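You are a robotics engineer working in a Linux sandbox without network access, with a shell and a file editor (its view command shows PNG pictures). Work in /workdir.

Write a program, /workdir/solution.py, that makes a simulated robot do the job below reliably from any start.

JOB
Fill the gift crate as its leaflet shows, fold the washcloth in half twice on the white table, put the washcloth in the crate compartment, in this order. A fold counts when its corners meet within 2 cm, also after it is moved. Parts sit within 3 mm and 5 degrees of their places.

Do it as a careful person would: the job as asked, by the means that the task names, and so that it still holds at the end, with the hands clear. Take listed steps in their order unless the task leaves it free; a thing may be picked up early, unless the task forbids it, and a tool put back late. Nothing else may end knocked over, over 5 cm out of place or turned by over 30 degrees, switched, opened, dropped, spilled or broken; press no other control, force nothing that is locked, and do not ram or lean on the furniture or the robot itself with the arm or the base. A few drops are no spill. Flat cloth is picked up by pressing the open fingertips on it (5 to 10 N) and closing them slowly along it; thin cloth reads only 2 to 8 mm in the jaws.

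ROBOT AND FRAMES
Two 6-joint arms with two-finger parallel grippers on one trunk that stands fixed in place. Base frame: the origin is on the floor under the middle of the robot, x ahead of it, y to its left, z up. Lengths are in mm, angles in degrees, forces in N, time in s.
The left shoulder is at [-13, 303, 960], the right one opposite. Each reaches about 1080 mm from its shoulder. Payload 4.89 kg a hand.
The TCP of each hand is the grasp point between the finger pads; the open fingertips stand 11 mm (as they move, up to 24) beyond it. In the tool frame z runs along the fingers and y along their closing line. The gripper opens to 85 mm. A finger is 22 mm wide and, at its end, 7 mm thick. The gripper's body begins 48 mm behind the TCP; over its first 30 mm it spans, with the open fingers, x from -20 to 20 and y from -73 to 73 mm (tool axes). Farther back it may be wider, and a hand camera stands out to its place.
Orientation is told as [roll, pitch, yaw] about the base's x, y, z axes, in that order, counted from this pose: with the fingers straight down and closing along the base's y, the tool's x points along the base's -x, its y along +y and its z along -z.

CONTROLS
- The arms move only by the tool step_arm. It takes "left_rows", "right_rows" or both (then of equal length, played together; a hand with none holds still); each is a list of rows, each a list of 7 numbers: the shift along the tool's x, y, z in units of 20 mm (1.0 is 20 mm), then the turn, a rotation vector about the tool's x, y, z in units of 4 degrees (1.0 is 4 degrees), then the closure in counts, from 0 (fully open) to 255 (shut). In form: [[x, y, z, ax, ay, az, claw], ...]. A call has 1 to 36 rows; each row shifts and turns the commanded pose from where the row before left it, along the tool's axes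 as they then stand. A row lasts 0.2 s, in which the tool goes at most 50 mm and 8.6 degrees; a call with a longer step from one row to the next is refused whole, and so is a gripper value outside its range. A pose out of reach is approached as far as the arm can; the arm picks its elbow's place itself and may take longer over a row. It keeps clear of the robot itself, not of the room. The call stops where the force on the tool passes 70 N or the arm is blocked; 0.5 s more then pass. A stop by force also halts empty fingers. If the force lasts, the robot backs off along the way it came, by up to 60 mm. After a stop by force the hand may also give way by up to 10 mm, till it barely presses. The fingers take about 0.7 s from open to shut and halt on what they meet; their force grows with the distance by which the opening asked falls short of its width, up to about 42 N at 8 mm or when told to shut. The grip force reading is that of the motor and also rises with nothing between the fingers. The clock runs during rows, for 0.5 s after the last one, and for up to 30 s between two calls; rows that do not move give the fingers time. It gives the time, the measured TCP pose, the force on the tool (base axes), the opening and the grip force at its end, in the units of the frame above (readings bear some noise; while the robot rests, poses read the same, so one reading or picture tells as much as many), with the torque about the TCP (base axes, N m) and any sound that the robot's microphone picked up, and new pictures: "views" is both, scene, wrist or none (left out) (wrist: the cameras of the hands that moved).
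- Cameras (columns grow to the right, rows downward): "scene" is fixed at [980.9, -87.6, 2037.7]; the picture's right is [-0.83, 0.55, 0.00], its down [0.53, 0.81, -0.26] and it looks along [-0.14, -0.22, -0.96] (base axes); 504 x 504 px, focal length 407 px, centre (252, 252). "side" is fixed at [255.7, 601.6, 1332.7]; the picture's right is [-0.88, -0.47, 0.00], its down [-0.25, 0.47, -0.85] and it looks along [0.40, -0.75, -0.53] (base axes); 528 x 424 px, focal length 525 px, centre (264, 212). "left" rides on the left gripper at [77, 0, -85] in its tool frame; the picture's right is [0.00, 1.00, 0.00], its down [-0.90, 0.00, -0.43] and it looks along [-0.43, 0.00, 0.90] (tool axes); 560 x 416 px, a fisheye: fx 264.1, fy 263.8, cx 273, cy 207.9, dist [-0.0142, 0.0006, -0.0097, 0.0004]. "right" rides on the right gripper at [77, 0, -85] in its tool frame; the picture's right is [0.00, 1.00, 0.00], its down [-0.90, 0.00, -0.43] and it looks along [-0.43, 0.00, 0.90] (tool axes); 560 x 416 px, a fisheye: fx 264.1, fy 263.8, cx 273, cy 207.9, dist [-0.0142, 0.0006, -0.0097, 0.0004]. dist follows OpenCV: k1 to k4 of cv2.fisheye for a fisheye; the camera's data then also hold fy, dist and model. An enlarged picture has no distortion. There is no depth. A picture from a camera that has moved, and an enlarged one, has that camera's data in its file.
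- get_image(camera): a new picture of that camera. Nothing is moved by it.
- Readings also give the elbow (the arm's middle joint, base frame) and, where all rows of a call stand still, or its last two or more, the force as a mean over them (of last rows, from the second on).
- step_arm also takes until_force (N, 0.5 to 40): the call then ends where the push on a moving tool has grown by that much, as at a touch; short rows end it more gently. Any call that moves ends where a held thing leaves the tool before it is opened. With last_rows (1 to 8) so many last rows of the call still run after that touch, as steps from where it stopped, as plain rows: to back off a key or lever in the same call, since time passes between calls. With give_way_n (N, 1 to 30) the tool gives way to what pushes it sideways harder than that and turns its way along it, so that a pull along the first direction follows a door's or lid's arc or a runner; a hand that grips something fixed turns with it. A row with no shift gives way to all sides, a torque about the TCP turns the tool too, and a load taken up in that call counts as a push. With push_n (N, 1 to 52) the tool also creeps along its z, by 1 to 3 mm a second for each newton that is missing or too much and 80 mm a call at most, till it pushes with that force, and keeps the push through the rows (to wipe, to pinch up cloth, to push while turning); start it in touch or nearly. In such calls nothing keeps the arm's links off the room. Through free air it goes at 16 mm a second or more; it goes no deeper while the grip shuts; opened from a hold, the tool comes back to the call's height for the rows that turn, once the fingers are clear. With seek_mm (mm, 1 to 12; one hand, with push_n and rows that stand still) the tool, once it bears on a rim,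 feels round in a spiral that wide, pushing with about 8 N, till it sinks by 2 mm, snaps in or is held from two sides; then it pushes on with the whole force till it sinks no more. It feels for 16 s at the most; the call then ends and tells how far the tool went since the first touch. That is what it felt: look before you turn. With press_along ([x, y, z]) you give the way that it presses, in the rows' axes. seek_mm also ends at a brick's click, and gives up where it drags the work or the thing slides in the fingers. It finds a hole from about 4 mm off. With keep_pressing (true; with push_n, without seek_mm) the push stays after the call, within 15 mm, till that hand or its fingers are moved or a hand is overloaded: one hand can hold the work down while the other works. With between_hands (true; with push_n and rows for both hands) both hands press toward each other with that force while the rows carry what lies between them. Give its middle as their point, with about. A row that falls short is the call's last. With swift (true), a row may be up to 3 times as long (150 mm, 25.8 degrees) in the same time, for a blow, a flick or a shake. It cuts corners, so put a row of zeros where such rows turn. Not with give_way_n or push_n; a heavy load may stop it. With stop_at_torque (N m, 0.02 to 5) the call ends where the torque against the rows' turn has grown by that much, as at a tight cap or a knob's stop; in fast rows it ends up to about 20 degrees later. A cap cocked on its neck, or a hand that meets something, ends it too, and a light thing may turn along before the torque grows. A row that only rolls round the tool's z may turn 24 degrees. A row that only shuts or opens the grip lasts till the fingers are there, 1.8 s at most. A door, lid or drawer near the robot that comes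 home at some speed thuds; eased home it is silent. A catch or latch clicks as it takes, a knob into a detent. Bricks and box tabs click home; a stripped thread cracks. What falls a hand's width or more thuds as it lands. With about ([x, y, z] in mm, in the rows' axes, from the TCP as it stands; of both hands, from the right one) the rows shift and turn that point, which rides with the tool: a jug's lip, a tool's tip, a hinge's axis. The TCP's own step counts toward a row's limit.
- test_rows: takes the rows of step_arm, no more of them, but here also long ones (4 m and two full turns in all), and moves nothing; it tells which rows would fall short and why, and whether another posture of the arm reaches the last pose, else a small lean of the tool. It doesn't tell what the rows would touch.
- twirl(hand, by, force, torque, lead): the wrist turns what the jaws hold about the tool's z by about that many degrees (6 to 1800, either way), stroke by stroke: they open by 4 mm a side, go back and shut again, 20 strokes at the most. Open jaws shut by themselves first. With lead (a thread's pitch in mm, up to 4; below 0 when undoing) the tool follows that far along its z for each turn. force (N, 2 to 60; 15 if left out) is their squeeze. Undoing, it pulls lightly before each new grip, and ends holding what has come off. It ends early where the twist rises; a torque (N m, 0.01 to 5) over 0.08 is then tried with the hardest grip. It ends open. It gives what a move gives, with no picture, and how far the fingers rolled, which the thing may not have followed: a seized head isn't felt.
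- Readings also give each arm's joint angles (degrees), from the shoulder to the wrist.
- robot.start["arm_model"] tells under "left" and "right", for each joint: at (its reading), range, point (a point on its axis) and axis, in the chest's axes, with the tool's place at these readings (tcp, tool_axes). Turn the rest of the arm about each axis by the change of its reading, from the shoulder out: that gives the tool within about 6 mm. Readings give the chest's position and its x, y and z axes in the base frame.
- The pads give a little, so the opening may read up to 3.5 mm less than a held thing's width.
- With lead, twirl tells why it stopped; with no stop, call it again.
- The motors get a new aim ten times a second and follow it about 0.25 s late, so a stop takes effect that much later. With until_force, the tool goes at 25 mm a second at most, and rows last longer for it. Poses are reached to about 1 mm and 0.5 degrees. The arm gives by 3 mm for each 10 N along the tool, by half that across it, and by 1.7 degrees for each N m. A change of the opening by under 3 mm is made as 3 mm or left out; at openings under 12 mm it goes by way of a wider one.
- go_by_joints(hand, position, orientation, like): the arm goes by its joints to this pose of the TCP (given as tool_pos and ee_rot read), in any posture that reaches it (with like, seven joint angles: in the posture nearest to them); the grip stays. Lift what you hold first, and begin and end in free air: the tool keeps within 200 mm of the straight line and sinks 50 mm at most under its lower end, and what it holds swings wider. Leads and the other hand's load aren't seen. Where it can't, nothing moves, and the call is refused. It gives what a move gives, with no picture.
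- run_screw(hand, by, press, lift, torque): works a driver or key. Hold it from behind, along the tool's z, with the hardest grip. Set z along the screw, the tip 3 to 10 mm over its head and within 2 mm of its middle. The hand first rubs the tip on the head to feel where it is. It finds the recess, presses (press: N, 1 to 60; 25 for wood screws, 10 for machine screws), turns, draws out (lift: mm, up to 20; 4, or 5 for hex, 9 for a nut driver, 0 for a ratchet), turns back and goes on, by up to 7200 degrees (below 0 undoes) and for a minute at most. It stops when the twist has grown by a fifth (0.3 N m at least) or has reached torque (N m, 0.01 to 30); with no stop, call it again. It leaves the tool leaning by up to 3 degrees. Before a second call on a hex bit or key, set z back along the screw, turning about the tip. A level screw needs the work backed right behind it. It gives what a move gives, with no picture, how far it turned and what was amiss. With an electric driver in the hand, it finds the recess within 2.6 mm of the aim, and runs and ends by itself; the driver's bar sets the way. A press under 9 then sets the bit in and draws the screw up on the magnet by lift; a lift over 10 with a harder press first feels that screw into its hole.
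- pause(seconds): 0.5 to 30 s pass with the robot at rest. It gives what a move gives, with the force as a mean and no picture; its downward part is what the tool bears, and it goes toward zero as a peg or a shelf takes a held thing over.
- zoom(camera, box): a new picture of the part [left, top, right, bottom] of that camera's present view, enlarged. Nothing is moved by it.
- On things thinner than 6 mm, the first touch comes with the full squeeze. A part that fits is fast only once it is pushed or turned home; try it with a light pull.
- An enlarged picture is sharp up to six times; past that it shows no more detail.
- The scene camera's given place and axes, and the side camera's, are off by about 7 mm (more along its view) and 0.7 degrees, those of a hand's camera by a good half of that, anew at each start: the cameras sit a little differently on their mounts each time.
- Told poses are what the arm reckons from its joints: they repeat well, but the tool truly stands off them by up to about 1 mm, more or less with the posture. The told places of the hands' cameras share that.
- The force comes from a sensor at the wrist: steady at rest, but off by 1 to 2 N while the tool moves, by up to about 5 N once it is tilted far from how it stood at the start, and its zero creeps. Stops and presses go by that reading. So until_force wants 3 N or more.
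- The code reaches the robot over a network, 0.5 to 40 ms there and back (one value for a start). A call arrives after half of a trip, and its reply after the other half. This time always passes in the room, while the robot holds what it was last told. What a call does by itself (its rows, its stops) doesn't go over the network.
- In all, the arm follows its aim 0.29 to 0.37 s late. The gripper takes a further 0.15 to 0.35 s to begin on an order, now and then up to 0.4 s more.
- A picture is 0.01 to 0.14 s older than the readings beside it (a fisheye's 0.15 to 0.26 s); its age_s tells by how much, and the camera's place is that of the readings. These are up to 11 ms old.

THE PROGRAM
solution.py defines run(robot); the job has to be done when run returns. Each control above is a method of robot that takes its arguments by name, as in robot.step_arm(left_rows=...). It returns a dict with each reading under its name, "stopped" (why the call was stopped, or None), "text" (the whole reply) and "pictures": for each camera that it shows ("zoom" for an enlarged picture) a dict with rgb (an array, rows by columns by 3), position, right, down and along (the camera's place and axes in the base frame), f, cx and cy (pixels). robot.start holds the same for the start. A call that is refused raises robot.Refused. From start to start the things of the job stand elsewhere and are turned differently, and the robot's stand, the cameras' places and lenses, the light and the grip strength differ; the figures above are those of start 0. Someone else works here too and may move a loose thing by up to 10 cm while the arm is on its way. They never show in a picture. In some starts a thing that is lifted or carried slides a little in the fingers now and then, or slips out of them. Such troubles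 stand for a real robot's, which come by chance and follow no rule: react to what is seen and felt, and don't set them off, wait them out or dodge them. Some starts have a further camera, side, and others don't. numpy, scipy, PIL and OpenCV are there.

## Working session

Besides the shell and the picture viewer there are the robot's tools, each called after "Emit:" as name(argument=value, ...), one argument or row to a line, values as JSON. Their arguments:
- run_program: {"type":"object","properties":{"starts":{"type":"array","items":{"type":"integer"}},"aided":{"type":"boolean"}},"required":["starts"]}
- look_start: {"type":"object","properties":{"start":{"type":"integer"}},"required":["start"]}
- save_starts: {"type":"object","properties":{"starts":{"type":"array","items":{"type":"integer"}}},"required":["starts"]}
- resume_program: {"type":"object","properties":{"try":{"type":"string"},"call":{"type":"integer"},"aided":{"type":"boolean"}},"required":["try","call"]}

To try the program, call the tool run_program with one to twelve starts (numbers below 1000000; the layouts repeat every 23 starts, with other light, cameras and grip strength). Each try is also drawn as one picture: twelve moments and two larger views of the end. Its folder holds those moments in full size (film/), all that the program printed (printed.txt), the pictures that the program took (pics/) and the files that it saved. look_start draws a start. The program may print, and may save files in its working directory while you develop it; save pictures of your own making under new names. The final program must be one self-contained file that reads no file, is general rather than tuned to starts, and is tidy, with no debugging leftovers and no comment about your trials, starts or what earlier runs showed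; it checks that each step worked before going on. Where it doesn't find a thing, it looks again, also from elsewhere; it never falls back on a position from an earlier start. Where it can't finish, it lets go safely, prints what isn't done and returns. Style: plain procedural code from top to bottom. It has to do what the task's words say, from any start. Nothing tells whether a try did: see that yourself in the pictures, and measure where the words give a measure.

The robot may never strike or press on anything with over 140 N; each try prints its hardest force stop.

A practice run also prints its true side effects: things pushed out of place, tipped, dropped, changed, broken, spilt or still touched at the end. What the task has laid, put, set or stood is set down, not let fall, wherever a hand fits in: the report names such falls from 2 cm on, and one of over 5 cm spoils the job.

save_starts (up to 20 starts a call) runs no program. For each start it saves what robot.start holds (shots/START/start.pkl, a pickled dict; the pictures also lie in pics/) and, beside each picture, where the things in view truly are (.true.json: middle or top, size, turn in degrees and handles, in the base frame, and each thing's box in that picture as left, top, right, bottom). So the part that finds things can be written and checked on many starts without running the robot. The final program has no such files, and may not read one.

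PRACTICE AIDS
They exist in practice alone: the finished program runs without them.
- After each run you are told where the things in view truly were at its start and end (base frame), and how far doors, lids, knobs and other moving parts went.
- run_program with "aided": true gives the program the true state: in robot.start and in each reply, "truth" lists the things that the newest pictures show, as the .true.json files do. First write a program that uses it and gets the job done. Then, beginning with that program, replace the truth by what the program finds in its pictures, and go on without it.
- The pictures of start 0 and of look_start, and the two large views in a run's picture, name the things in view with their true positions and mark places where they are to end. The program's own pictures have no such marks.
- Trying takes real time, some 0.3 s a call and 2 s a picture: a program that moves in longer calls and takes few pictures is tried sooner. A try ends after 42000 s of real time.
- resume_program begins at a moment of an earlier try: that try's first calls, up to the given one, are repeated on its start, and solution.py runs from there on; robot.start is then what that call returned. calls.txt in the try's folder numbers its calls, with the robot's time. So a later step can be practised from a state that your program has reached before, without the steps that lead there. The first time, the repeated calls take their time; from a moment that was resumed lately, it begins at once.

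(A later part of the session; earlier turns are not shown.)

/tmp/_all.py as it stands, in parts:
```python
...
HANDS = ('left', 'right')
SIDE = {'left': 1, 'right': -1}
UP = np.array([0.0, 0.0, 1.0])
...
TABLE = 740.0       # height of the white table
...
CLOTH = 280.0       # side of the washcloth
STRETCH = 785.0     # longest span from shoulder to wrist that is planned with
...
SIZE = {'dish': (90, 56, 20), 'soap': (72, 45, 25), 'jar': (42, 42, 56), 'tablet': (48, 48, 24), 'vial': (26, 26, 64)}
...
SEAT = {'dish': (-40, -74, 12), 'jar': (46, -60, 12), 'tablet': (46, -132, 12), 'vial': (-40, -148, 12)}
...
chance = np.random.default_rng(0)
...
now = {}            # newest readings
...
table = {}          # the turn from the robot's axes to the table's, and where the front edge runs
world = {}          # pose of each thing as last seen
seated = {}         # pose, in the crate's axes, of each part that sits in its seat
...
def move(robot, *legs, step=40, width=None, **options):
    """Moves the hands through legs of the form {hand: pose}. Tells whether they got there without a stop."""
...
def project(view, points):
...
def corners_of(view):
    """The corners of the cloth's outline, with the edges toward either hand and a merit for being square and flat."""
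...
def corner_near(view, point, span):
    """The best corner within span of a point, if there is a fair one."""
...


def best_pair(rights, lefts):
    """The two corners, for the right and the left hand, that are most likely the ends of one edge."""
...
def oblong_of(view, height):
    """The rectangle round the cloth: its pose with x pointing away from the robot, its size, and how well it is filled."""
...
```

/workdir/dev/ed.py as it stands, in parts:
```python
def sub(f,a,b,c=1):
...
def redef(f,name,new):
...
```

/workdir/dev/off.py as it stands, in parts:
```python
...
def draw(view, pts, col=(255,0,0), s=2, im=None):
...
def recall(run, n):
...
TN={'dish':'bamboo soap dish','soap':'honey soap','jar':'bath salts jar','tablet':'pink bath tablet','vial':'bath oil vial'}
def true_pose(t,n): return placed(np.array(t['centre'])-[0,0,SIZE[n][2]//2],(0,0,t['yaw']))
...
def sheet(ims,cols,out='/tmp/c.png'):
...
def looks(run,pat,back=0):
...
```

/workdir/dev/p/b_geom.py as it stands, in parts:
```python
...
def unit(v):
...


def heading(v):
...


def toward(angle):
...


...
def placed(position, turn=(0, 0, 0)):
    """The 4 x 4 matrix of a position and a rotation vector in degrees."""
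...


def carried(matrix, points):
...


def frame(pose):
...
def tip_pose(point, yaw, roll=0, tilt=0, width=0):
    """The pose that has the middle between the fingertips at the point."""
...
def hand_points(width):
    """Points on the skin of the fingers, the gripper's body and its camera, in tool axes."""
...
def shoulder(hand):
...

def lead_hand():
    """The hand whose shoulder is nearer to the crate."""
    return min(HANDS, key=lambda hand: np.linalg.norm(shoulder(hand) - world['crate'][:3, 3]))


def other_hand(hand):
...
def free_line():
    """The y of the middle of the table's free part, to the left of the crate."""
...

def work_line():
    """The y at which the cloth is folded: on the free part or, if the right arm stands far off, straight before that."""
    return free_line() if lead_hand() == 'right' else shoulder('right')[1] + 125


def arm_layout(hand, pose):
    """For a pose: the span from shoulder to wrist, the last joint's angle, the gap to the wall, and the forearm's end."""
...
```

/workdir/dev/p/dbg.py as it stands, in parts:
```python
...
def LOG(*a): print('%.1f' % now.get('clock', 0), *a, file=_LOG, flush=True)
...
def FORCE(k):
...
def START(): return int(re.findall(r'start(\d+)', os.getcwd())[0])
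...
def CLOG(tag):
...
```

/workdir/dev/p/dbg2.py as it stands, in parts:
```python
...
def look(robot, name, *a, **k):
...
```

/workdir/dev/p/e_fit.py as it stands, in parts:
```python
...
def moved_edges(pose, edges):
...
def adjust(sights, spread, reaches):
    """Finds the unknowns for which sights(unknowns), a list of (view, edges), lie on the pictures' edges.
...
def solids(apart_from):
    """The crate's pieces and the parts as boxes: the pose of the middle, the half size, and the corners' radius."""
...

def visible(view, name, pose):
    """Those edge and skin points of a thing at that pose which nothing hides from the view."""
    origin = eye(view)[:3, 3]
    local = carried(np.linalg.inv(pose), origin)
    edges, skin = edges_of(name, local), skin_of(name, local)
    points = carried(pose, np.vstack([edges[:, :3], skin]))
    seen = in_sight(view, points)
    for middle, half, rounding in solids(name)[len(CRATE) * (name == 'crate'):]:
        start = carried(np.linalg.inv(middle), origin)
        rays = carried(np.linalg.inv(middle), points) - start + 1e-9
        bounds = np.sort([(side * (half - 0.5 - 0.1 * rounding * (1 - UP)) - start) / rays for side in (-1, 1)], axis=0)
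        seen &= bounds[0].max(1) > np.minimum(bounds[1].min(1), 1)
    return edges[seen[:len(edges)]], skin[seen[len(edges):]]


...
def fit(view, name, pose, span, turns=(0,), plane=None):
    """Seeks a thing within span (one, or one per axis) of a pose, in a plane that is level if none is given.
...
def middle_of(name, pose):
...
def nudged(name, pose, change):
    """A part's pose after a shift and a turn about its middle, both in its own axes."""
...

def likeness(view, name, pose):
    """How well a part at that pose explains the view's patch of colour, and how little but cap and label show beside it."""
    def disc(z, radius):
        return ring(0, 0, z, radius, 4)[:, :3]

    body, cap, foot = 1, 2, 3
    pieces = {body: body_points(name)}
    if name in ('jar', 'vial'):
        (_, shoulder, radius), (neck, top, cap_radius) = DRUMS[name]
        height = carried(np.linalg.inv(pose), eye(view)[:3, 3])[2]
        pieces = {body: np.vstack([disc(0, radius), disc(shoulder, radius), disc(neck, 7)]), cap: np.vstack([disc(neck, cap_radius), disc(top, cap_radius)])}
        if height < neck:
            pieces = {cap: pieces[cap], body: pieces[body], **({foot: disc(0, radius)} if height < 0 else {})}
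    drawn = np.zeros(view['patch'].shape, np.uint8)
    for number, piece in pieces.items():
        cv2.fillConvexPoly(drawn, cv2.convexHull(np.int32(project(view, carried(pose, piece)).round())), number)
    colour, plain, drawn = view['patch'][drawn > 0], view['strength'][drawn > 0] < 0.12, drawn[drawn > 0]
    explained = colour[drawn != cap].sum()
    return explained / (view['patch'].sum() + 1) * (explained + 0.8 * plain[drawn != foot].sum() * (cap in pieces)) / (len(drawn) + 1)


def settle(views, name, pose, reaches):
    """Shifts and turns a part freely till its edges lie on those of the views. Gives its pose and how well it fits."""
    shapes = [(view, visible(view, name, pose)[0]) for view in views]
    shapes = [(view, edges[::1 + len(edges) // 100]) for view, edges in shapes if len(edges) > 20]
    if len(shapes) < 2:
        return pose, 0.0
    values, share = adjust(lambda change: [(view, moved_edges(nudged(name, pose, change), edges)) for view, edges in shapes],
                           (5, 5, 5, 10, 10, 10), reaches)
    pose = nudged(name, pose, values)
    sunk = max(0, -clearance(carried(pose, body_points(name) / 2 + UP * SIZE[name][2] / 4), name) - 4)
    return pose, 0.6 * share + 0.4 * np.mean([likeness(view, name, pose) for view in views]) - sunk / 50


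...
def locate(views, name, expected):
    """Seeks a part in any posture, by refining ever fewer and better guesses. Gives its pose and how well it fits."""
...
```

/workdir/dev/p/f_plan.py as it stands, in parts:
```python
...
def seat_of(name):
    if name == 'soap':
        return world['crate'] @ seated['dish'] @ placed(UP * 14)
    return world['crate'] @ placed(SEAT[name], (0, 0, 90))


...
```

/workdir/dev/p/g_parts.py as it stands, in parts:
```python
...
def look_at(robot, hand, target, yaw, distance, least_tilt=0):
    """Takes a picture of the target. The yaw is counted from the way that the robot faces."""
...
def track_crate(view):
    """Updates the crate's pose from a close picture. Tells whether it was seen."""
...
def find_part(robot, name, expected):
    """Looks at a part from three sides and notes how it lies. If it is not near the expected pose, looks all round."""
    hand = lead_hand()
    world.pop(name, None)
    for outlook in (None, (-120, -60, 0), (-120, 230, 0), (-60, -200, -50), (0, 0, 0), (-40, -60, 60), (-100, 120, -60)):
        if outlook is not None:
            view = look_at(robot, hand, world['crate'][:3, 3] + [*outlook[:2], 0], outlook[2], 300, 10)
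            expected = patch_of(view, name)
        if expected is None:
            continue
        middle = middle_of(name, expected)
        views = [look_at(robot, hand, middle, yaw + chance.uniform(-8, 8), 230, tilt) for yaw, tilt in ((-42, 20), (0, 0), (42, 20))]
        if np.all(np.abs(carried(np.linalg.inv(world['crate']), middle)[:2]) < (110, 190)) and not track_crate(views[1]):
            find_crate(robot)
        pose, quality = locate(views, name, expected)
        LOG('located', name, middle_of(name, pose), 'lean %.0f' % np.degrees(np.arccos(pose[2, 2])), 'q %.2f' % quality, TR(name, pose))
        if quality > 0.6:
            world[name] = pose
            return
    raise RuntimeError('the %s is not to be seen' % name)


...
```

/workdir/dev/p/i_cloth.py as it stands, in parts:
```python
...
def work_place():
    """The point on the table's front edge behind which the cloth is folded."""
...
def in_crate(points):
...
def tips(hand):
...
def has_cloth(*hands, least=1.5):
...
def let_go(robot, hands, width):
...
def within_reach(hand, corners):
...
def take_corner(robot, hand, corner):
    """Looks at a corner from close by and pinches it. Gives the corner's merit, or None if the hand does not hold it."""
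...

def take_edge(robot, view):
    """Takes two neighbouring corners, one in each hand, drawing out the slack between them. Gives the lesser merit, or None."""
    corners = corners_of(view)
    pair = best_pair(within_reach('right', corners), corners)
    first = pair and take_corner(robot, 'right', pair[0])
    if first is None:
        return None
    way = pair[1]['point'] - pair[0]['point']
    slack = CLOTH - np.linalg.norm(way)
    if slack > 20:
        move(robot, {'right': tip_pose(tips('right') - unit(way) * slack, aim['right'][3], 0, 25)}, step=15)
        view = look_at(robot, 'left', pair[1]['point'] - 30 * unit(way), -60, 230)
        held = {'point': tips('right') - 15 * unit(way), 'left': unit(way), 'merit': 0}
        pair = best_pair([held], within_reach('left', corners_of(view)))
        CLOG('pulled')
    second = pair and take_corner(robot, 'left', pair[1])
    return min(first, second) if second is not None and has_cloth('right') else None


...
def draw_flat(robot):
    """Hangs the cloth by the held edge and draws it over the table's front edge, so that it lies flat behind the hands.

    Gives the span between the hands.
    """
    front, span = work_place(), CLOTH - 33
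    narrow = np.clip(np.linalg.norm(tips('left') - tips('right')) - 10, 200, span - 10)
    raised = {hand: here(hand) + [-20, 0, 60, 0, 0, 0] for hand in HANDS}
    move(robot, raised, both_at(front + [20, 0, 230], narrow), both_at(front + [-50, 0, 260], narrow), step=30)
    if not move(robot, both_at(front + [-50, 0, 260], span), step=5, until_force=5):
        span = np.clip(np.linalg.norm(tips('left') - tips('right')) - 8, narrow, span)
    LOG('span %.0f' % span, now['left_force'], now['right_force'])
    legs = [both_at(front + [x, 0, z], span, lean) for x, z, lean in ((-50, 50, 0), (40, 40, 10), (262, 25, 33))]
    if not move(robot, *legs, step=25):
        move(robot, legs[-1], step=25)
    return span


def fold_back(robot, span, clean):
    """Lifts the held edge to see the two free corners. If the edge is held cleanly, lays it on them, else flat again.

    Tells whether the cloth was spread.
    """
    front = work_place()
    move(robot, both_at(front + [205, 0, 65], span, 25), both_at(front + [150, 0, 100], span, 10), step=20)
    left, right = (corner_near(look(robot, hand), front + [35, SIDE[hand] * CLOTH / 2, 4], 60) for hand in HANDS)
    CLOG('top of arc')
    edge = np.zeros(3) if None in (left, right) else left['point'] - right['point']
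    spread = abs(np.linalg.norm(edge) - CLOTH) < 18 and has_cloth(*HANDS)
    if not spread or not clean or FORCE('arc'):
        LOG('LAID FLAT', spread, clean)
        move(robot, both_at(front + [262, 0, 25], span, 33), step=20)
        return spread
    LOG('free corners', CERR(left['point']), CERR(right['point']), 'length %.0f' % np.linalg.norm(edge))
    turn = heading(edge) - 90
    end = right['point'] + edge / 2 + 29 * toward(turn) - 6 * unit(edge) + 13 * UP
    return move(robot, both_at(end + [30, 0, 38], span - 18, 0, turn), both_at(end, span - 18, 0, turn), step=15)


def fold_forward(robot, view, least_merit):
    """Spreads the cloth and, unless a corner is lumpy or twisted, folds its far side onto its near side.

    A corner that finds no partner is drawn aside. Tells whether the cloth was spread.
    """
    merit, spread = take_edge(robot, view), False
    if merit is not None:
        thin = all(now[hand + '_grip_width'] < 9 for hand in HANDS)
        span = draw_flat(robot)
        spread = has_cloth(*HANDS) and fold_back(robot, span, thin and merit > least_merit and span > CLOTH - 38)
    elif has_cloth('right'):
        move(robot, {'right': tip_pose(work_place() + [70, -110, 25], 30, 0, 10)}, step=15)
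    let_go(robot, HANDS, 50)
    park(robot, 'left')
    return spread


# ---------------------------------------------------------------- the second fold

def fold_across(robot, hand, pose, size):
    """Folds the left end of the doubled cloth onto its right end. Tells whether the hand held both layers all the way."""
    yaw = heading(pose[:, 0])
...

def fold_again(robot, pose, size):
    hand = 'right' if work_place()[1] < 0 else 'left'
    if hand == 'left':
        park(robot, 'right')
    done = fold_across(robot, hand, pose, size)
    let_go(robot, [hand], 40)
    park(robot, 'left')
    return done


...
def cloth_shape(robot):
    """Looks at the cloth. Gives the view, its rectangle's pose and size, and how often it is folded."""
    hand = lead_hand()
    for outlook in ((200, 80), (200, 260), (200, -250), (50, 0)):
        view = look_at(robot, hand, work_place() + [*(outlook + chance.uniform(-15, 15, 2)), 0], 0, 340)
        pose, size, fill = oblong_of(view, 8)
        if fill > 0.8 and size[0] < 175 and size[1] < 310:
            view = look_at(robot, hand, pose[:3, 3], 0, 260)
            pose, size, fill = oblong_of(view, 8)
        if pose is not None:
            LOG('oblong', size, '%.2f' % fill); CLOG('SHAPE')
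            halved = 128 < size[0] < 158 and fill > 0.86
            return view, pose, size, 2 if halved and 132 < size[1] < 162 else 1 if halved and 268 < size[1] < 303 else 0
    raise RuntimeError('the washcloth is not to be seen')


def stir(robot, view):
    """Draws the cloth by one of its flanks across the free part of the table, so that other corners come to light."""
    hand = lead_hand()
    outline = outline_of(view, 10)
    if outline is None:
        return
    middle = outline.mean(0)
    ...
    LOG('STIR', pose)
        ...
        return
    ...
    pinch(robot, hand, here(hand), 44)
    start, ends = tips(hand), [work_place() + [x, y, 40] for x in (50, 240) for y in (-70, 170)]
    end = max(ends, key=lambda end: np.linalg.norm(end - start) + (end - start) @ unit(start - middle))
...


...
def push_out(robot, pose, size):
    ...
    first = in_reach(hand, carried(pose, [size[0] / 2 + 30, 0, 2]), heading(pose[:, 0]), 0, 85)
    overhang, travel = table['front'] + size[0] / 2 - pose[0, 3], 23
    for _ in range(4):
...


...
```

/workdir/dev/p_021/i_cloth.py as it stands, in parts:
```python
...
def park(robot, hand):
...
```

```bash
cd /workdir/runs; grep -h " front " 019*/log.txt 023*/log.txt | awk '{printf "%s ",$3}'; echo; grep "located soap" 023_start42/log.txt | cut -c1-110; cd ../dev; cat > /tmp/t.py <<'E'
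exec(open('/workdir/dev/off.py').read())
run='023_start42'; ims=[]
for n in looks(run,'located soap')[0:5:2]:
    for i in (n-2,n-1,n):
        v=recall(run,i); seat=world['crate']@placed(SEAT['dish'],(0,0,90))@placed(UP*14)
        c=project(v,middle_of('soap',seat)).astype(int)
        im=cv2.resize(v['rgb'][c[1]-60:c[1]+60,c[0]-70:c[0]+70],None,fx=3,fy=3,interpolation=cv2.INTER_CUBIC)
        ims.append(np.uint8(np.clip(im*1.3,0,255)))
sheet(ims[:6],3)
E
python3 /tmp/t.py
```

```text
-255.0 -255.0 -255.0 -255.0 -254.0 -254.0 -255.0 -255.0 -255.0 -255.0 -255.0 -255.0 -255.0 -254.0 -255.0 
138.5 located soap [ 831. -351.  779.] lean 5 q 0.87 ERR [-1.7 -0.3  1. ] 0.1 tilt 0
184.2 located soap [ 697.1 -297.7  752.5] lean nan q 0.87 ERR [-1.1 -0.1  0.5] -0.0 tilt 0
230.2 located soap [ 828.2 -350.9  780.9] lean 8 q 0.87 ERR [-2.4  0.5  2.9] -0.4 tilt 0
274.0 located soap [ 697.7 -299.5  752.5] lean 0 q 0.91 ERR [-1.9 -0.4  0.5] 0.3 tilt 0
329.7 located soap [ 829.5 -349.4  781.5] lean 10 q 0.88 ERR [-2.5  0.6  3.5] -0.5 tilt 0
375.1 located soap [ 698.9 -300.   752.5] lean 0 q 0.92 ERR [-1.4 -0.2  0.5] 0.0 tilt 0
456.7 located soap [ 831.6 -350.3  780.4] lean 7 q 0.90 ERR [-2.5  0.4  2.4] 0.1 tilt 0
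504.3 located soap [ 698.6 -297.7  752.5] lean 0 q 0.91 ERR [-1.7 -0.8  0.5] 0.1 tilt 0
554.1 located soap [ 830.1 -349.   780.5] lean 9 q 0.84 ERR [-2.6  0.3  2.5] -0.0 tilt 0
599.0 located soap [ 698.5 -297.7  752.5] lean 0 q 0.91 ERR [-1.8 -0.8  0.5] 0.6 tilt 0
650.5 located soap [ 826.4 -345.5  782. ] lean 14 q 0.85 ERR [-2.8  0.2  4. ] 0.7 tilt 0
694.5 located soap [ 698.8 -314.7  752.5] lean 0 q 0.91 ERR [-1.4 -0.8  0.5] 0.5 tilt 0
748.0 located soap [ 830.1 -345.9  780.4] lean 8 q 0.87 ERR [-2.6  0.6  2.4] -0.2 tilt 0
790.5 located soap [ 698.  -294.1  752.5] lean 0 q 0.91 ERR [-1.7 -0.7  0.5] 0.6 tilt 0
```

View /tmp/c.png

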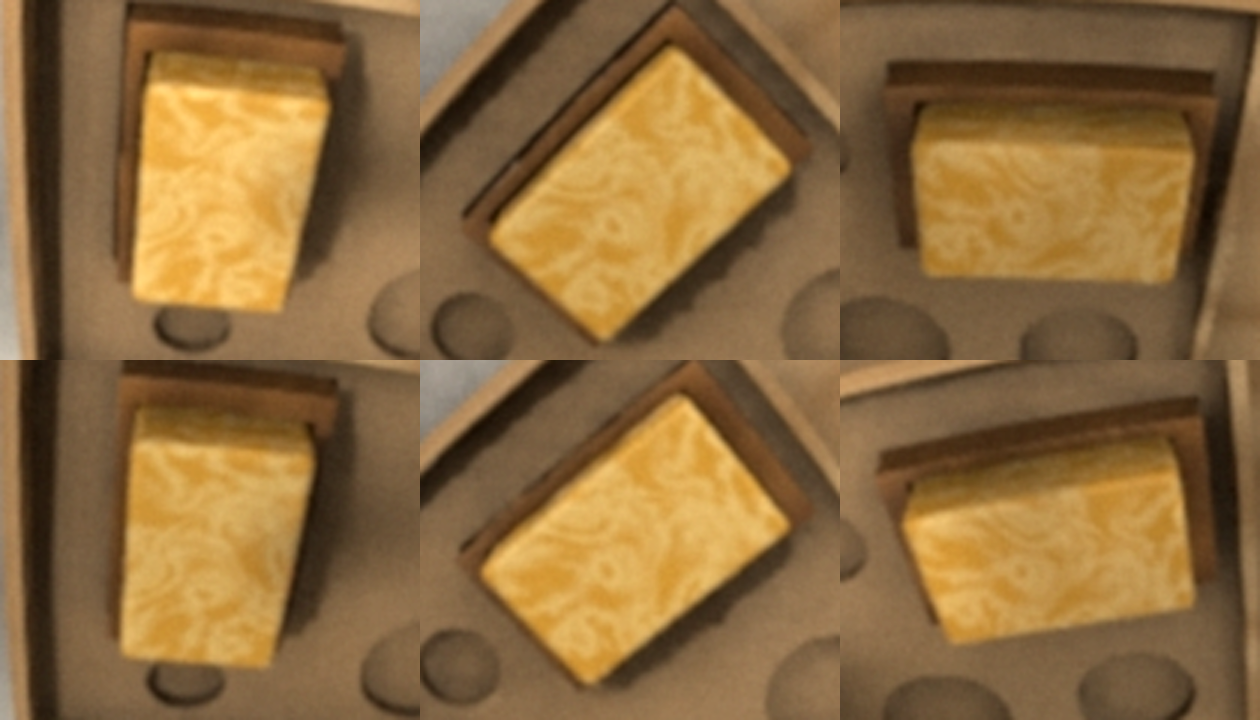

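```bash
cd /workdir/dev; cat bench.py; nproc; grep -h "located soap" ../runs/01[6-9]*/log.txt | awk '{print}' | sed 's/.*lean \([0-9nan]*\) .* tilt \(.*\)/\1 \2/' | sort | uniq -c | sort -k1nr | head -20 | tr '\n' ';'
```

```text
exec(open('/workdir/dev/off.py').read())
rng=np.random.default_rng(0); R={}; bad=[]
for run,i,v in allviews(sys.argv[1]):
    if v['name']!='right' or 'right' not in mount or i<5: continue
    T={n:t for n in SIZE for t in now['truth'] if t['name']==TN[n]}
    for n,t in T.items(): world[n]=true_pose(t,n)
    for n,t in T.items():
        P=true_pose(t,n); u=project(v,P[:3,3]+UP*10); d=np.linalg.norm(P[:3,3]-eye(v)[:3,3])
        if t['tilt']>1 or np.linalg.norm(u-[273,170])>150 or d>420: continue
        where='table' if P[2,3]<742 else 'seat' if abs(P[2,3]-740-(26 if n=='soap' else 12))<1.5 else None
        if not where: continue
        Q,q=fit(v,n,placed([*rng.uniform(-6,6,2),0])@P,14,(0,) if n in DRUMS else np.arange(-9,10,3))
        e=Q[:2,3]-P[:2,3]; R.setdefault((n,where),[]).append([np.linalg.norm(e),q])
        if np.linalg.norm(e)>2.7 or q<0.5: bad.append((run,i,n,where,e.round(1),round(q,2),len(visible(v,n,P)[0]),int(d)))
for k,r in sorted(R.items()): r=np.array(r); print(k,len(r),'err',np.percentile(r[:,0],[50,90]),'q',np.percentile(r[:,1],[10,50]))
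for b in bad: print(*b)
2
     58 0 0;      4 4 0;      2 nan 0;      1 5 0;      1 7 4;
```

```bash
cd /workdir/dev; cat > bench2.py <<'E'
exec(open('/workdir/dev/off.py').read())
from multiprocessing import Pool
J=[]
for pat in sys.argv[2:]:
  for d in sorted(glob.glob('/workdir/runs/'+pat)):
    last=[]; first=True
    for l in open(d+'/log.txt'):
        if ' look ' in l: last.append(int(l.split()[2]))
        m=re.search(r'located (\w+) .* lean (\w+) q ([\d.]+) ERR .* tilt (\d+)',l)
        if m and re.match(sys.argv[1],m.group(1)): J.append((d.split('/')[-1],last[-3:],m.group(1),m.group(2),m.group(4),m.group(3)))
def one(j):
    run,ns,name,lean,tilt,q0=j
    views=[recall(run,n) for n in ns]
    t=next(t for t in now['truth'] if t['name']==TN[name]); t=dict(t,centre=carried(table['axes'],t['centre']),yaw=t['yaw']+heading(table['axes'][:,0]))
    world.pop(name,None); seated.clear()
    if name!='dish' and 'dish' in world and world['dish'][2,3]>745: seated['dish']=np.linalg.inv(world['crate'])@world['dish']
    P=true_pose(t,name)
    if P[2,3]<745: return None
    track_crate(views[1])
    pose,q=locate(views,name,P)
    return run,ns[-1],name,'old',lean,q0,'true',tilt,'new',round(float(np.degrees(np.arccos(min(pose[2,2],1))))),round(float(q),2),(middle_of(name,pose)-t['centre']).round(1).tolist()
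with Pool(2) as P: R=[r for r in P.map(one,J,1) if r]
print(len(R))
for r in R:
    if r[4] not in('0','nan') or r[7]!='0' or r[9]: print(*r)
E
cd p; cat > /tmp/e.py <<'E'
import sys,re; sys.path.insert(0,'..')
from ed import *
f='e_fit.py'
sub(f,"def likeness(",'''def emerged(name, points):
    """A part's points, with those that are sunk in a seat raised to its rim."""
    for middle, half, _ in solids(name):
        points[np.all(np.abs(carried(np.linalg.inv(middle), points)) < half, axis=1), 2] = middle[2, 3] + half[2]
    return points


def likeness(''')
sub(f,"project(view, carried(pose, piece)).round()","project(view, emerged(name, carried(pose, piece))).round()")
sub('g_parts.py',"np.arccos(pose[2, 2])","np.arccos(min(1, pose[2, 2]))")
E
python3 /tmp/e.py; cd ..; time timeout 560 python3 bench2.py soap '023_start42' '019*'
```

```text
28
023_start42 15 soap old 5 0.87 true 0 new 5 0.89 [-1.8, -0.2, 1.1]
023_start42 24 soap old 8 0.87 true 0 new 8 0.88 [-2.4, 0.5, 2.9]
023_start42 33 soap old 10 0.88 true 0 new 10 0.89 [-2.5, 0.6, 3.5]
023_start42 42 soap old 7 0.90 true 0 new 7 0.91 [-2.5, 0.4, 1.4]
023_start42 51 soap old 9 0.84 true 0 new 9 0.86 [-2.7, 0.3, 1.6]
023_start42 60 soap old 14 0.85 true 0 new 7 0.84 [-1.9, 0.3, 1.6]
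023_start42 69 soap old 8 0.87 true 0 new 8 0.86 [-2.6, 0.5, 2.4]
019_start103 15 soap old 0 0.89 true 0 new 5 0.93 [-0.5, -0.0, 2.0]
019_start93 36 soap old 0 0.94 true 0 new 4 0.95 [1.4, 0.2, 0.3]
019_start93 66 soap old 4 0.89 true 0 new 0 0.9 [0.5, 0.5, 0.6]
real	2m36.272s
user	5m8.142s
sys	0m0.703s
```

```bash
cd /workdir/dev; cat > /tmp/t.py <<'E'
exec(open('/workdir/dev/off.py').read())
run='023_start42'; ims=[]
for n in (24,33):
    views=[recall(run,i) for i in (n-2,n-1,n)]
    t=next(t for t in now['truth'] if t['name']==TN['soap']); t=dict(t,centre=carried(table['axes'],t['centre']),yaw=t['yaw']+heading(table['axes'][:,0]))
    P=true_pose(t,'soap'); P[:3,3]+=[-2,0,-0.5]; world.pop('soap',None)
    pose,q=locate(views,'soap',P)
    p2,q2=settle(views,'soap',P,(3,2,2))
    print(q,[round(likeness(v,'soap',pose),2) for v in views],q2,[round(likeness(v,'soap',p2),2) for v in views],p2[2,:3],middle_of('soap',p2)-t['centre'])
    if n==24:
      for Q in (P,pose):
        for v in views:
            c=project(v,middle_of('soap',P)).astype(int)
            im=draw(v,carried(Q,visible(v,'soap',Q)[0][:,:3]),s=3)
            ims.append(im[3*(c[1]-50):3*(c[1]+50),3*(c[0]-60):3*(c[0]+60)])
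sheet(ims,3)
E
python3 /tmp/t.py
```

```text
0.8847690695577313 [np.float64(0.91), np.float64(0.93), np.float64(0.91)] 0.7887310004418144 [np.float64(0.93), np.float64(0.96), np.float64(0.93)] [-0.01  0.01  1.  ] [-2.67  0.79  1.89]
0.8842279425712392 [np.float64(0.92), np.float64(0.93), np.float64(0.92)] 0.7677471778119276 [np.float64(0.94), np.float64(0.97), np.float64(0.92)] [-0.  0.  1.] [-2.47  0.71  1.61]
```

View /tmp/c.png

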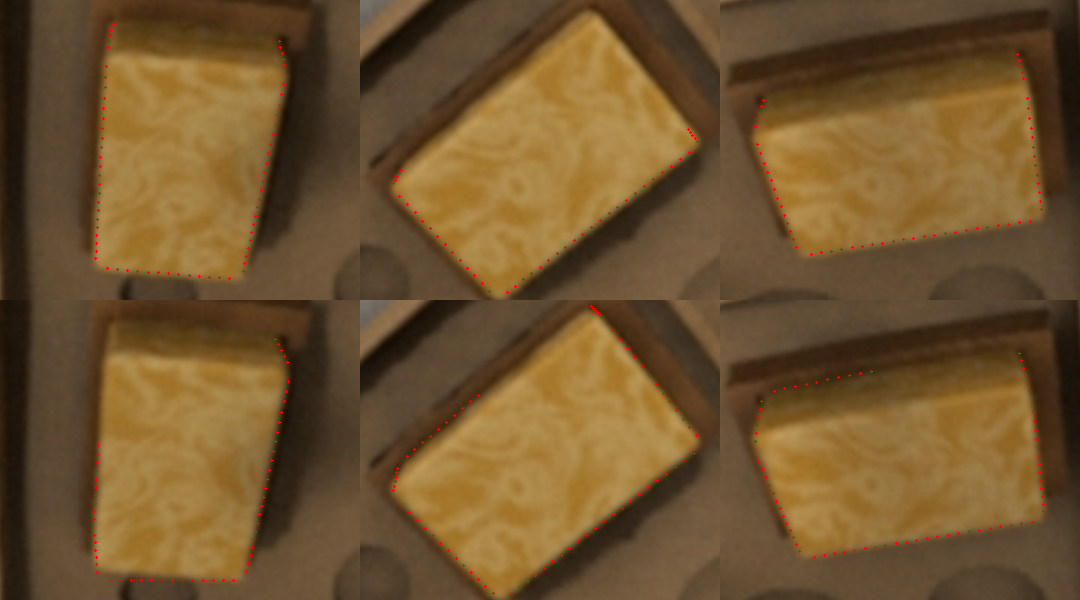

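```bash
cd /workdir/dev/p; cat > /tmp/e.py <<'E'
import sys,re; sys.path.insert(0,'..')
from ed import *
f='e_fit.py'
s=open(f).read(); m=re.search(r'^def emerged\(.*?(?=^def )',s,re.S|re.M); b=m.group(0)
s=s.replace(b,'').replace('def visible(',b+'def visible('); open(f,'w').write(s)
sub(f,"""    points = carried(pose, np.vstack([edges[:, :3], skin]))
    seen = in_sight""","""    if name == 'soap':
        edges[:, :3] = carried(np.linalg.inv(pose), emerged(name, carried(pose, edges[:, :3])))
    points = carried(pose, np.vstack([edges[:, :3], skin]))
    seen = in_sight""")
E
python3 /tmp/e.py; cd ..; python3 /tmp/t.py; time timeout 560 python3 bench2.py soap '023_start42' '019*' '017*'
```

```text
0.8680558202888056 [np.float64(0.91), np.float64(0.93), np.float64(0.91)] 0.7674774287004558 [np.float64(0.93), np.float64(0.95), np.float64(0.93)] [-0.01  0.01  1.  ] [-2.76  0.81  1.95]
0.8722355148415903 [np.float64(0.92), np.float64(0.94), np.float64(0.92)] 0.7899297155052118 [np.float64(0.94), np.float64(0.96), np.float64(0.93)] [0.01 0.02 1.  ] [-2.6   0.76  1.8 ]
28
023_start42 15 soap old 5 0.87 true 0 new 8 0.88 [-2.3, 0.4, 2.4]
023_start42 24 soap old 8 0.87 true 0 new 8 0.87 [-2.3, 0.5, 2.9]
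023_start42 33 soap old 10 0.88 true 0 new 10 0.88 [-2.5, 0.6, 3.5]
023_start42 42 soap old 7 0.90 true 0 new 4 0.85 [-2.4, 0.5, 2.4]
023_start42 51 soap old 9 0.84 true 0 new 0 0.86 [-2.8, 0.4, 2.0]
023_start42 60 soap old 14 0.85 true 0 new 0 0.84 [-2.0, 0.5, 1.6]
023_start42 69 soap old 8 0.87 true 0 new 7 0.87 [-2.6, 0.8, 2.4]
019_start101 37 soap old 0 0.95 true 0 new 4 0.85 [-0.1, -1.1, 1.0]
019_start93 66 soap old 4 0.89 true 0 new 0 0.9 [0.2, 0.6, 0.8]
real	2m48.071s
user	5m32.453s
sys	0m0.683s
```

```bash
cd /workdir/dev/p; cat > /tmp/e.py <<'E'
import sys,re; sys.path.insert(0,'..')
from ed import *
f='e_fit.py'
sub(f,"""    values, share = adjust(lambda change: [(view, moved_edges(nudged(name, pose, change), edges)) for view, edges in shapes],
                           (5, 5, 5, 10, 10, 10), reaches)
    pose = nudged(name, pose, values)
""","""
    def sights(change):
        swell = placed(-change[6] * UP) @ np.diag([*(1 + 2 * change[6] / np.array(SIZE[name])), 1])
        return [(view, moved_edges(nudged(name, pose, change[:6]) @ swell, edges)) for view, edges in shapes]

    values, share = adjust(sights, (5, 5, 5, 10, 10, 10, 0.3), reaches)
    pose = nudged(name, pose, values[:6])
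""")
sub(f,'''"""Shifts and turns a part freely till its edges lie on those of the views. Gives its pose and how well it fits."""''',
'''"""Shifts and turns a part, and swells it as blur does, till its edges lie on the views'. Gives its pose and fit."""''')
E
python3 /tmp/e.py; cd ..; python3 /tmp/t.py; time timeout 560 python3 bench2.py soap '023_start42' '019*' '017*'
```

```text
0.9415231451946994 [np.float64(0.96), np.float64(0.96), np.float64(0.95)] 0.9555120401937318 [np.float64(0.95), np.float64(0.97), np.float64(0.95)] [-0.02  0.01  1.  ] [-2.05  0.17 -0.22]
0.9081613182142568 [np.float64(0.95), np.float64(0.96), np.float64(0.93)] 0.8909204209613637 [np.float64(0.95), np.float64(0.97), np.float64(0.93)] [0.   0.04 1.  ] [-1.87  0.35  0.32]
28
023_start42 15 soap old 5 0.87 true 0 new 0 0.9 [-1.7, 0.2, 0.2]
023_start42 24 soap old 8 0.87 true 0 new 0 0.93 [-2.1, 0.1, -0.8]
023_start42 33 soap old 10 0.88 true 0 new 0 0.93 [-1.7, 0.4, -0.8]
023_start42 42 soap old 7 0.90 true 0 new 0 0.94 [-2.2, 0.2, -0.2]
023_start42 51 soap old 9 0.84 true 0 new 0 0.9 [-2.5, 0.4, 0.1]
023_start42 60 soap old 14 0.85 true 0 new 0 0.96 [-1.7, 0.0, -0.7]
023_start42 69 soap old 8 0.87 true 0 new 0 0.9 [-2.3, 0.4, 0.6]
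019_start93 66 soap old 4 0.89 true 0 new 0 0.9 [0.6, 0.5, 0.6]
real	2m51.895s
user	5m40.259s
sys	0m0.639s
```

```bash
cd /workdir/dev; (timeout 3000 python3 bench2.py 'dish|jar|tablet|vial' '019*' > /tmp/b2.txt 2>&1 &) ; cd ../runs; for d in 020_start1{16,18,19,23,24,25}; do grep -E " corner | pinched" $d/log.txt | head -5 | cut -c1-110 | sed 's/  */ /g' | awk '/corner/{printf "%s %s m%s; ",$3,$4,$(NF-2)} /pinched/{printf "[%s %s] ",$(NF-2),$(NF-1)}'; echo; done; grep -A22 " span " 020_start116/log.txt | grep -v look | cut -c1-260 | sed 's/\], \[[^]]*\], \[[^]]*\], \[[^]]*\],/]/g' | head -12
```

```text
right c2 m-1.2; [yaw 30] left c3 m-1.3; [yaw -171] [yaw 1] 
right c2 m-1.1; [yaw 23] left c3 m-0.9; [yaw -159] [yaw 5] 
right c2 m-0.8; [yaw 41] left c3 m-0.9; [yaw -159] [yaw -2] 
right c2 m-1.3; [yaw 63] left c3 m-0.8; [yaw -135] [yaw -1] 
right c2 m-0.7; [yaw 53] left c3 m-1.1; [yaw -151] [yaw -1] 
right c2 m-1.0; [yaw 58] left c3 m-1.2; [yaw -150] [yaw -1] 
131.8 span 247 [-0.2, 0.4, -0.9] [-0.3, 0.8, -0.2]
136.8 move [('l', [869.3, 63.5, 785.1, -90.0, 33.0, 0.0] 4.6), ('r', [869.3, -183.5, 785.1, 90.0, -33.0, 0.0], [0.3, -0.2, -0.2, -0.0, 0.2, 0.2], [2.2, -3.0, 1.3], [0.36, 0.42, 0.2
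139.1 move [('l', [766.2, 63.5, 863.6, -90.0, 10.0, 0.0] 4.6), ('r', [766.2, -183.5, 863.6, 90.0, -10.0, 0.0]
139.1 CLOTH top of arc [37, 265, 6] [[111, 1, 94], [112, 275, 95], [-8, 276, -1]] max2d 300 3d 314 open 0.55 top 115.0
139.1 free corners c0 [-0.1 -1.6 -1. ] c1 [-0.8  1.1 -2. ] length 273
144.0 move [('l', [679.6, 46.0, 781.0, -88.5, 0.0, 0.0] 4.6), ('r', [685.8, -182.9, 781.0, 91.5, 0.0, 0.0] 4
145.8 grip 50 [(50.5, 0.0, [-0.2, 1.0, -1.0]), (49.8, 0.1, [-0.5, 0.2, 0.4])] 
147.1 move [('l', [679.1, 45.9, 806.0, -88.4, 0.0, 0.1] 50.5), ('r', [685.8, -183.1, 805.9, 91.5, 0.2, 0.0]
148.1 move [('l', [679.1, 45.9, 865.0, -88.4, 0.0, 0.1] 50.5), ('r', [685.8, -183.1, 865.0, 91.5, 0.2, 0.0] 4
150.9 move [('l', [480.0, 270.0, 1000.0, -30.0, 0.0, 0.0] 85.1)]   
154.5 move [('r', [800.4, 8.3, 981.5, 0.0, 0.0, 5.0] 85.1)]   
157.1 move [('r', [729.3, -62.3, 906.2, 0.0, -0.0, 0.0] 85.1)]   
```

```bash
cd /workdir/dev/p; cat > /tmp/e.py <<'E'
import sys,re; sys.path.insert(0,'..')
from ed import *
f='i_cloth.py'
sub('b_geom.py','def work_line():','''def cramped():
    """Whether the right arm stands so far off that both hands reach no more than the strip in front of the crate."""
    return lead_hand() == 'left'


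def work_line():''')
sub('b_geom.py','''    """The y at which the cloth is folded: on the free part or, if the right arm stands far off, straight before that."""
    return free_line() if lead_hand() == 'right' else shoulder('right')[1] + 125''','''    """The y at which the cloth is folded."""
    return shoulder('right')[1] + 125 if cramped() else free_line()''')
sub(f,"def take_edge(",'''def fetch(robot, corner):
    """Draws a corner with the left hand to where the right one can take it. Tells whether it came along."""
    held = take_corner(robot, 'left', corner) is not None
    if held:
        end = np.array([table['front'] + V['fx'], world['crate'][1, 3] + V['fy'], TABLE + 14])
        held = move(robot, {'left': tip_pose(end, heading(tips('left') - end) - 50)}, step=15) and has_cloth('left')
    let_go(robot, ['left'], 50)
    CLOG('fetched')
    return held


def take_edge(''')
sub(f,'''    corners = corners_of(view)
    pair = best_pair(within_reach('right', corners), corners)
    first =''','''    pair = best_pair(within_reach('right', corners), corners)
    first =''')
sub(f,"def take_edge(robot, view):","def take_edge(robot, corners):")
sub(f,"view = look_at(robot, 'left', pair[1]['point'] - 30 * unit(way), -60, 230)","view = look_at(robot, 'left', pair[1]['point'] - 30 * unit(way), -60 - heading(table['axes'][:, 0]), 230)")
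redef(f,'both_at','''
def both_at(point, span, least_lean=0, turn=0):
    """Poses of both hands that hold an edge level across a point, leaning forward as far as their reach needs."""
    for lean in range(least_lean, 60, 2):
        poses = {hand: tip_pose(point + span / 2 * toward(turn + 90 * SIDE[hand]), turn - 90 * SIDE[hand], SIDE[hand] * lean)
                 for hand in HANDS}
        if all(arm_layout(hand, poses[hand])[0] < STRETCH + 10 for hand in HANDS):
            break
    return poses
''')
sub(f,"""    legs = [both_at(front + [x, 0, z], span, lean) for x, z, lean in ((-50, 50, 0), (40, 40, 10), (262, 25, 33))]
""","""    way = ((-50, 50, 0), (40, 40, 10), (V['dx'], V['dz'], 33) if cramped() else (262, 25, 33))
    legs = [both_at(front + [x, 0, z], span, lean) for x, z, lean in way]
""")
sub(f,"    Gives the span between the hands.","    In the cramped strip the hands rise instead of going far, and the free edge stays a little over the table's.\n    Gives the span between the hands.")
sub(f,"""    move(robot, both_at(front + [205, 0, 65], span, 25), both_at(front + [150, 0, 100], span, 10), step=20)
    left, right = (corner_near(look(robot, hand), front + [35, SIDE[hand] * CLOTH / 2, 4], 60) for hand in HANDS)
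""","""    CLOG('drawn')
    free, way = (-22, ((V['dx'], 85, 25), (93, 100, 10))) if cramped() else (35, ((205, 65, 25), (150, 100, 10)))
    move(robot, *[both_at(front + [x, 0, z], span, lean) for x, z, lean in way], step=20)
    left, right = (corner_near(look(robot, hand), front + [free, SIDE[hand] * CLOTH / 2, 4], 60) for hand in HANDS)
""")
sub(f,"""    if not spread or not clean or FORCE('arc'):
        LOG('LAID FLAT', spread, clean)
        move(robot, both_at(front + [262, 0, 25], span, 33), step=20)
        return spread
""","""    if not spread or not (clean or cramped()) or FORCE('arc'):
        LOG('LAID FLAT', spread, clean)
        move(robot, both_at(front + [100 if cramped() else 262, 0, 25], span, 33), step=20)
        return spread
""")
redef(f,'fold_forward','''
def fold_forward(robot, view, least_merit):
    """Spreads the cloth and, unless a corner is lumpy or twisted, folds its far side onto its near side.

    Corners out of reach are fetched, and one that finds no partner is drawn aside. Tells whether that brought it on.
    """
    corners = corners_of(view)
    if corners and not within_reach('right', corners):
        return fetch(robot, (best_pair(corners, corners) or corners)[0])
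    park(robot, 'left')
    merit, spread = take_edge(robot, corners), False
    if merit is not None:
        thin = all(now[hand + '_grip_width'] < 9 for hand in HANDS)
        span = draw_flat(robot)
        spread = has_cloth(*HANDS) and fold_back(robot, span, thin and merit > least_merit and span > CLOTH - 38)
    elif has_cloth('right'):
        move(robot, {'right': tip_pose(work_place() + [70, -110, 25], 30, 0, 10)}, step=15)
    let_go(robot, HANDS, 50)
    park(robot, other_hand(lead_hand()))
    return spread
''')
redef(f,'fold_again','''
def fold_again(robot, pose, size):
    hand = nearest_hand(work_place())
    park(robot, other_hand(hand))
    done = fold_across(robot, hand, pose, size)
    let_go(robot, [hand], 40)
    park(robot, other_hand(lead_hand()))
    return done
''')
redef('b_geom.py','lead_hand','''
def nearest_hand(point):
    return min(HANDS, key=lambda hand: np.linalg.norm(shoulder(hand) - point))


def lead_hand():
    """The hand that does what one hand can do alone."""
    return nearest_hand(world['crate'][:3, 3])
''')
sub(f,"""        view = look_at(robot, hand, work_place() + [*(outlook + chance.uniform(-15, 15, 2)), 0], 0, 340)
        pose, size, fill = oblong_of(view, 8)
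""","""        target = work_place() + [*(outlook + chance.uniform(-15, 15, 2)), 0]
        view = look_at(robot, hand, target, 0, 340)
        pose, size, fill = oblong_of(view, 8)
        if pose is not None and np.linalg.norm(pose[:3, 3] - target) > 210:
            view = look_at(robot, hand, pose[:3, 3], 0, 340)
            pose, size, fill = oblong_of(view, 8)
""")
sub(f,"[work_place() + [x, y, 40] for x in (50, 240) for y in (-70, 170)]","[np.array([table['front'] + x, free_line() + y, TABLE + 40]) for x in (50, 240) for y in (-70, 170)]")
sub(f,"""    overhang, travel =""","""    if first is not None and in_crate(carried(frame(first), hand_points(85))).any():
        first = None
    overhang, travel =""")
E
python3 /tmp/e.py; cd ..; cat > x9.py <<'E'
N = START() // 23
V = dict(fx=(35, 50)[N % 2], fy=(240, 210, 270)[N % 3], dx=140, dz=(125, 110, 140)[N // 2 % 3])
_cs, _run, _count = cloth_shape, run, [0]
def cloth_shape(robot):
    _count[0] += 1
    if _count[0] > 7: raise RuntimeError('enough')
    return _cs(robot)
def run(robot):
    LOG('V', V)
    _run(robot)
E
./mk.sh x9.py; sleep 420; cat /tmp/b2.txt
```

```text
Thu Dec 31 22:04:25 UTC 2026
66
019_start102 9 dish old 22 0.86 true 22 new 22 0.86 [0.8, 0.1, 0.5]
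019_start102 41 vial old 50 0.77 true 53 new 51 0.79 [1.1, 0.1, 1.5]
019_start93 14 dish old 8 0.94 true 9 new 8 0.94 [1.3, -0.3, -0.1]
019_start93 50 vial old 77 0.81 true 78 new 77 0.78 [1.7, -0.5, -0.7]
019_start95 19 jar old 78 0.79 true 80 new 78 0.8 [-0.5, -0.6, -0.1]
019_start97 32 tablet old 32 0.93 true 33 new 32 0.94 [1.0, 0.3, -0.5]
```

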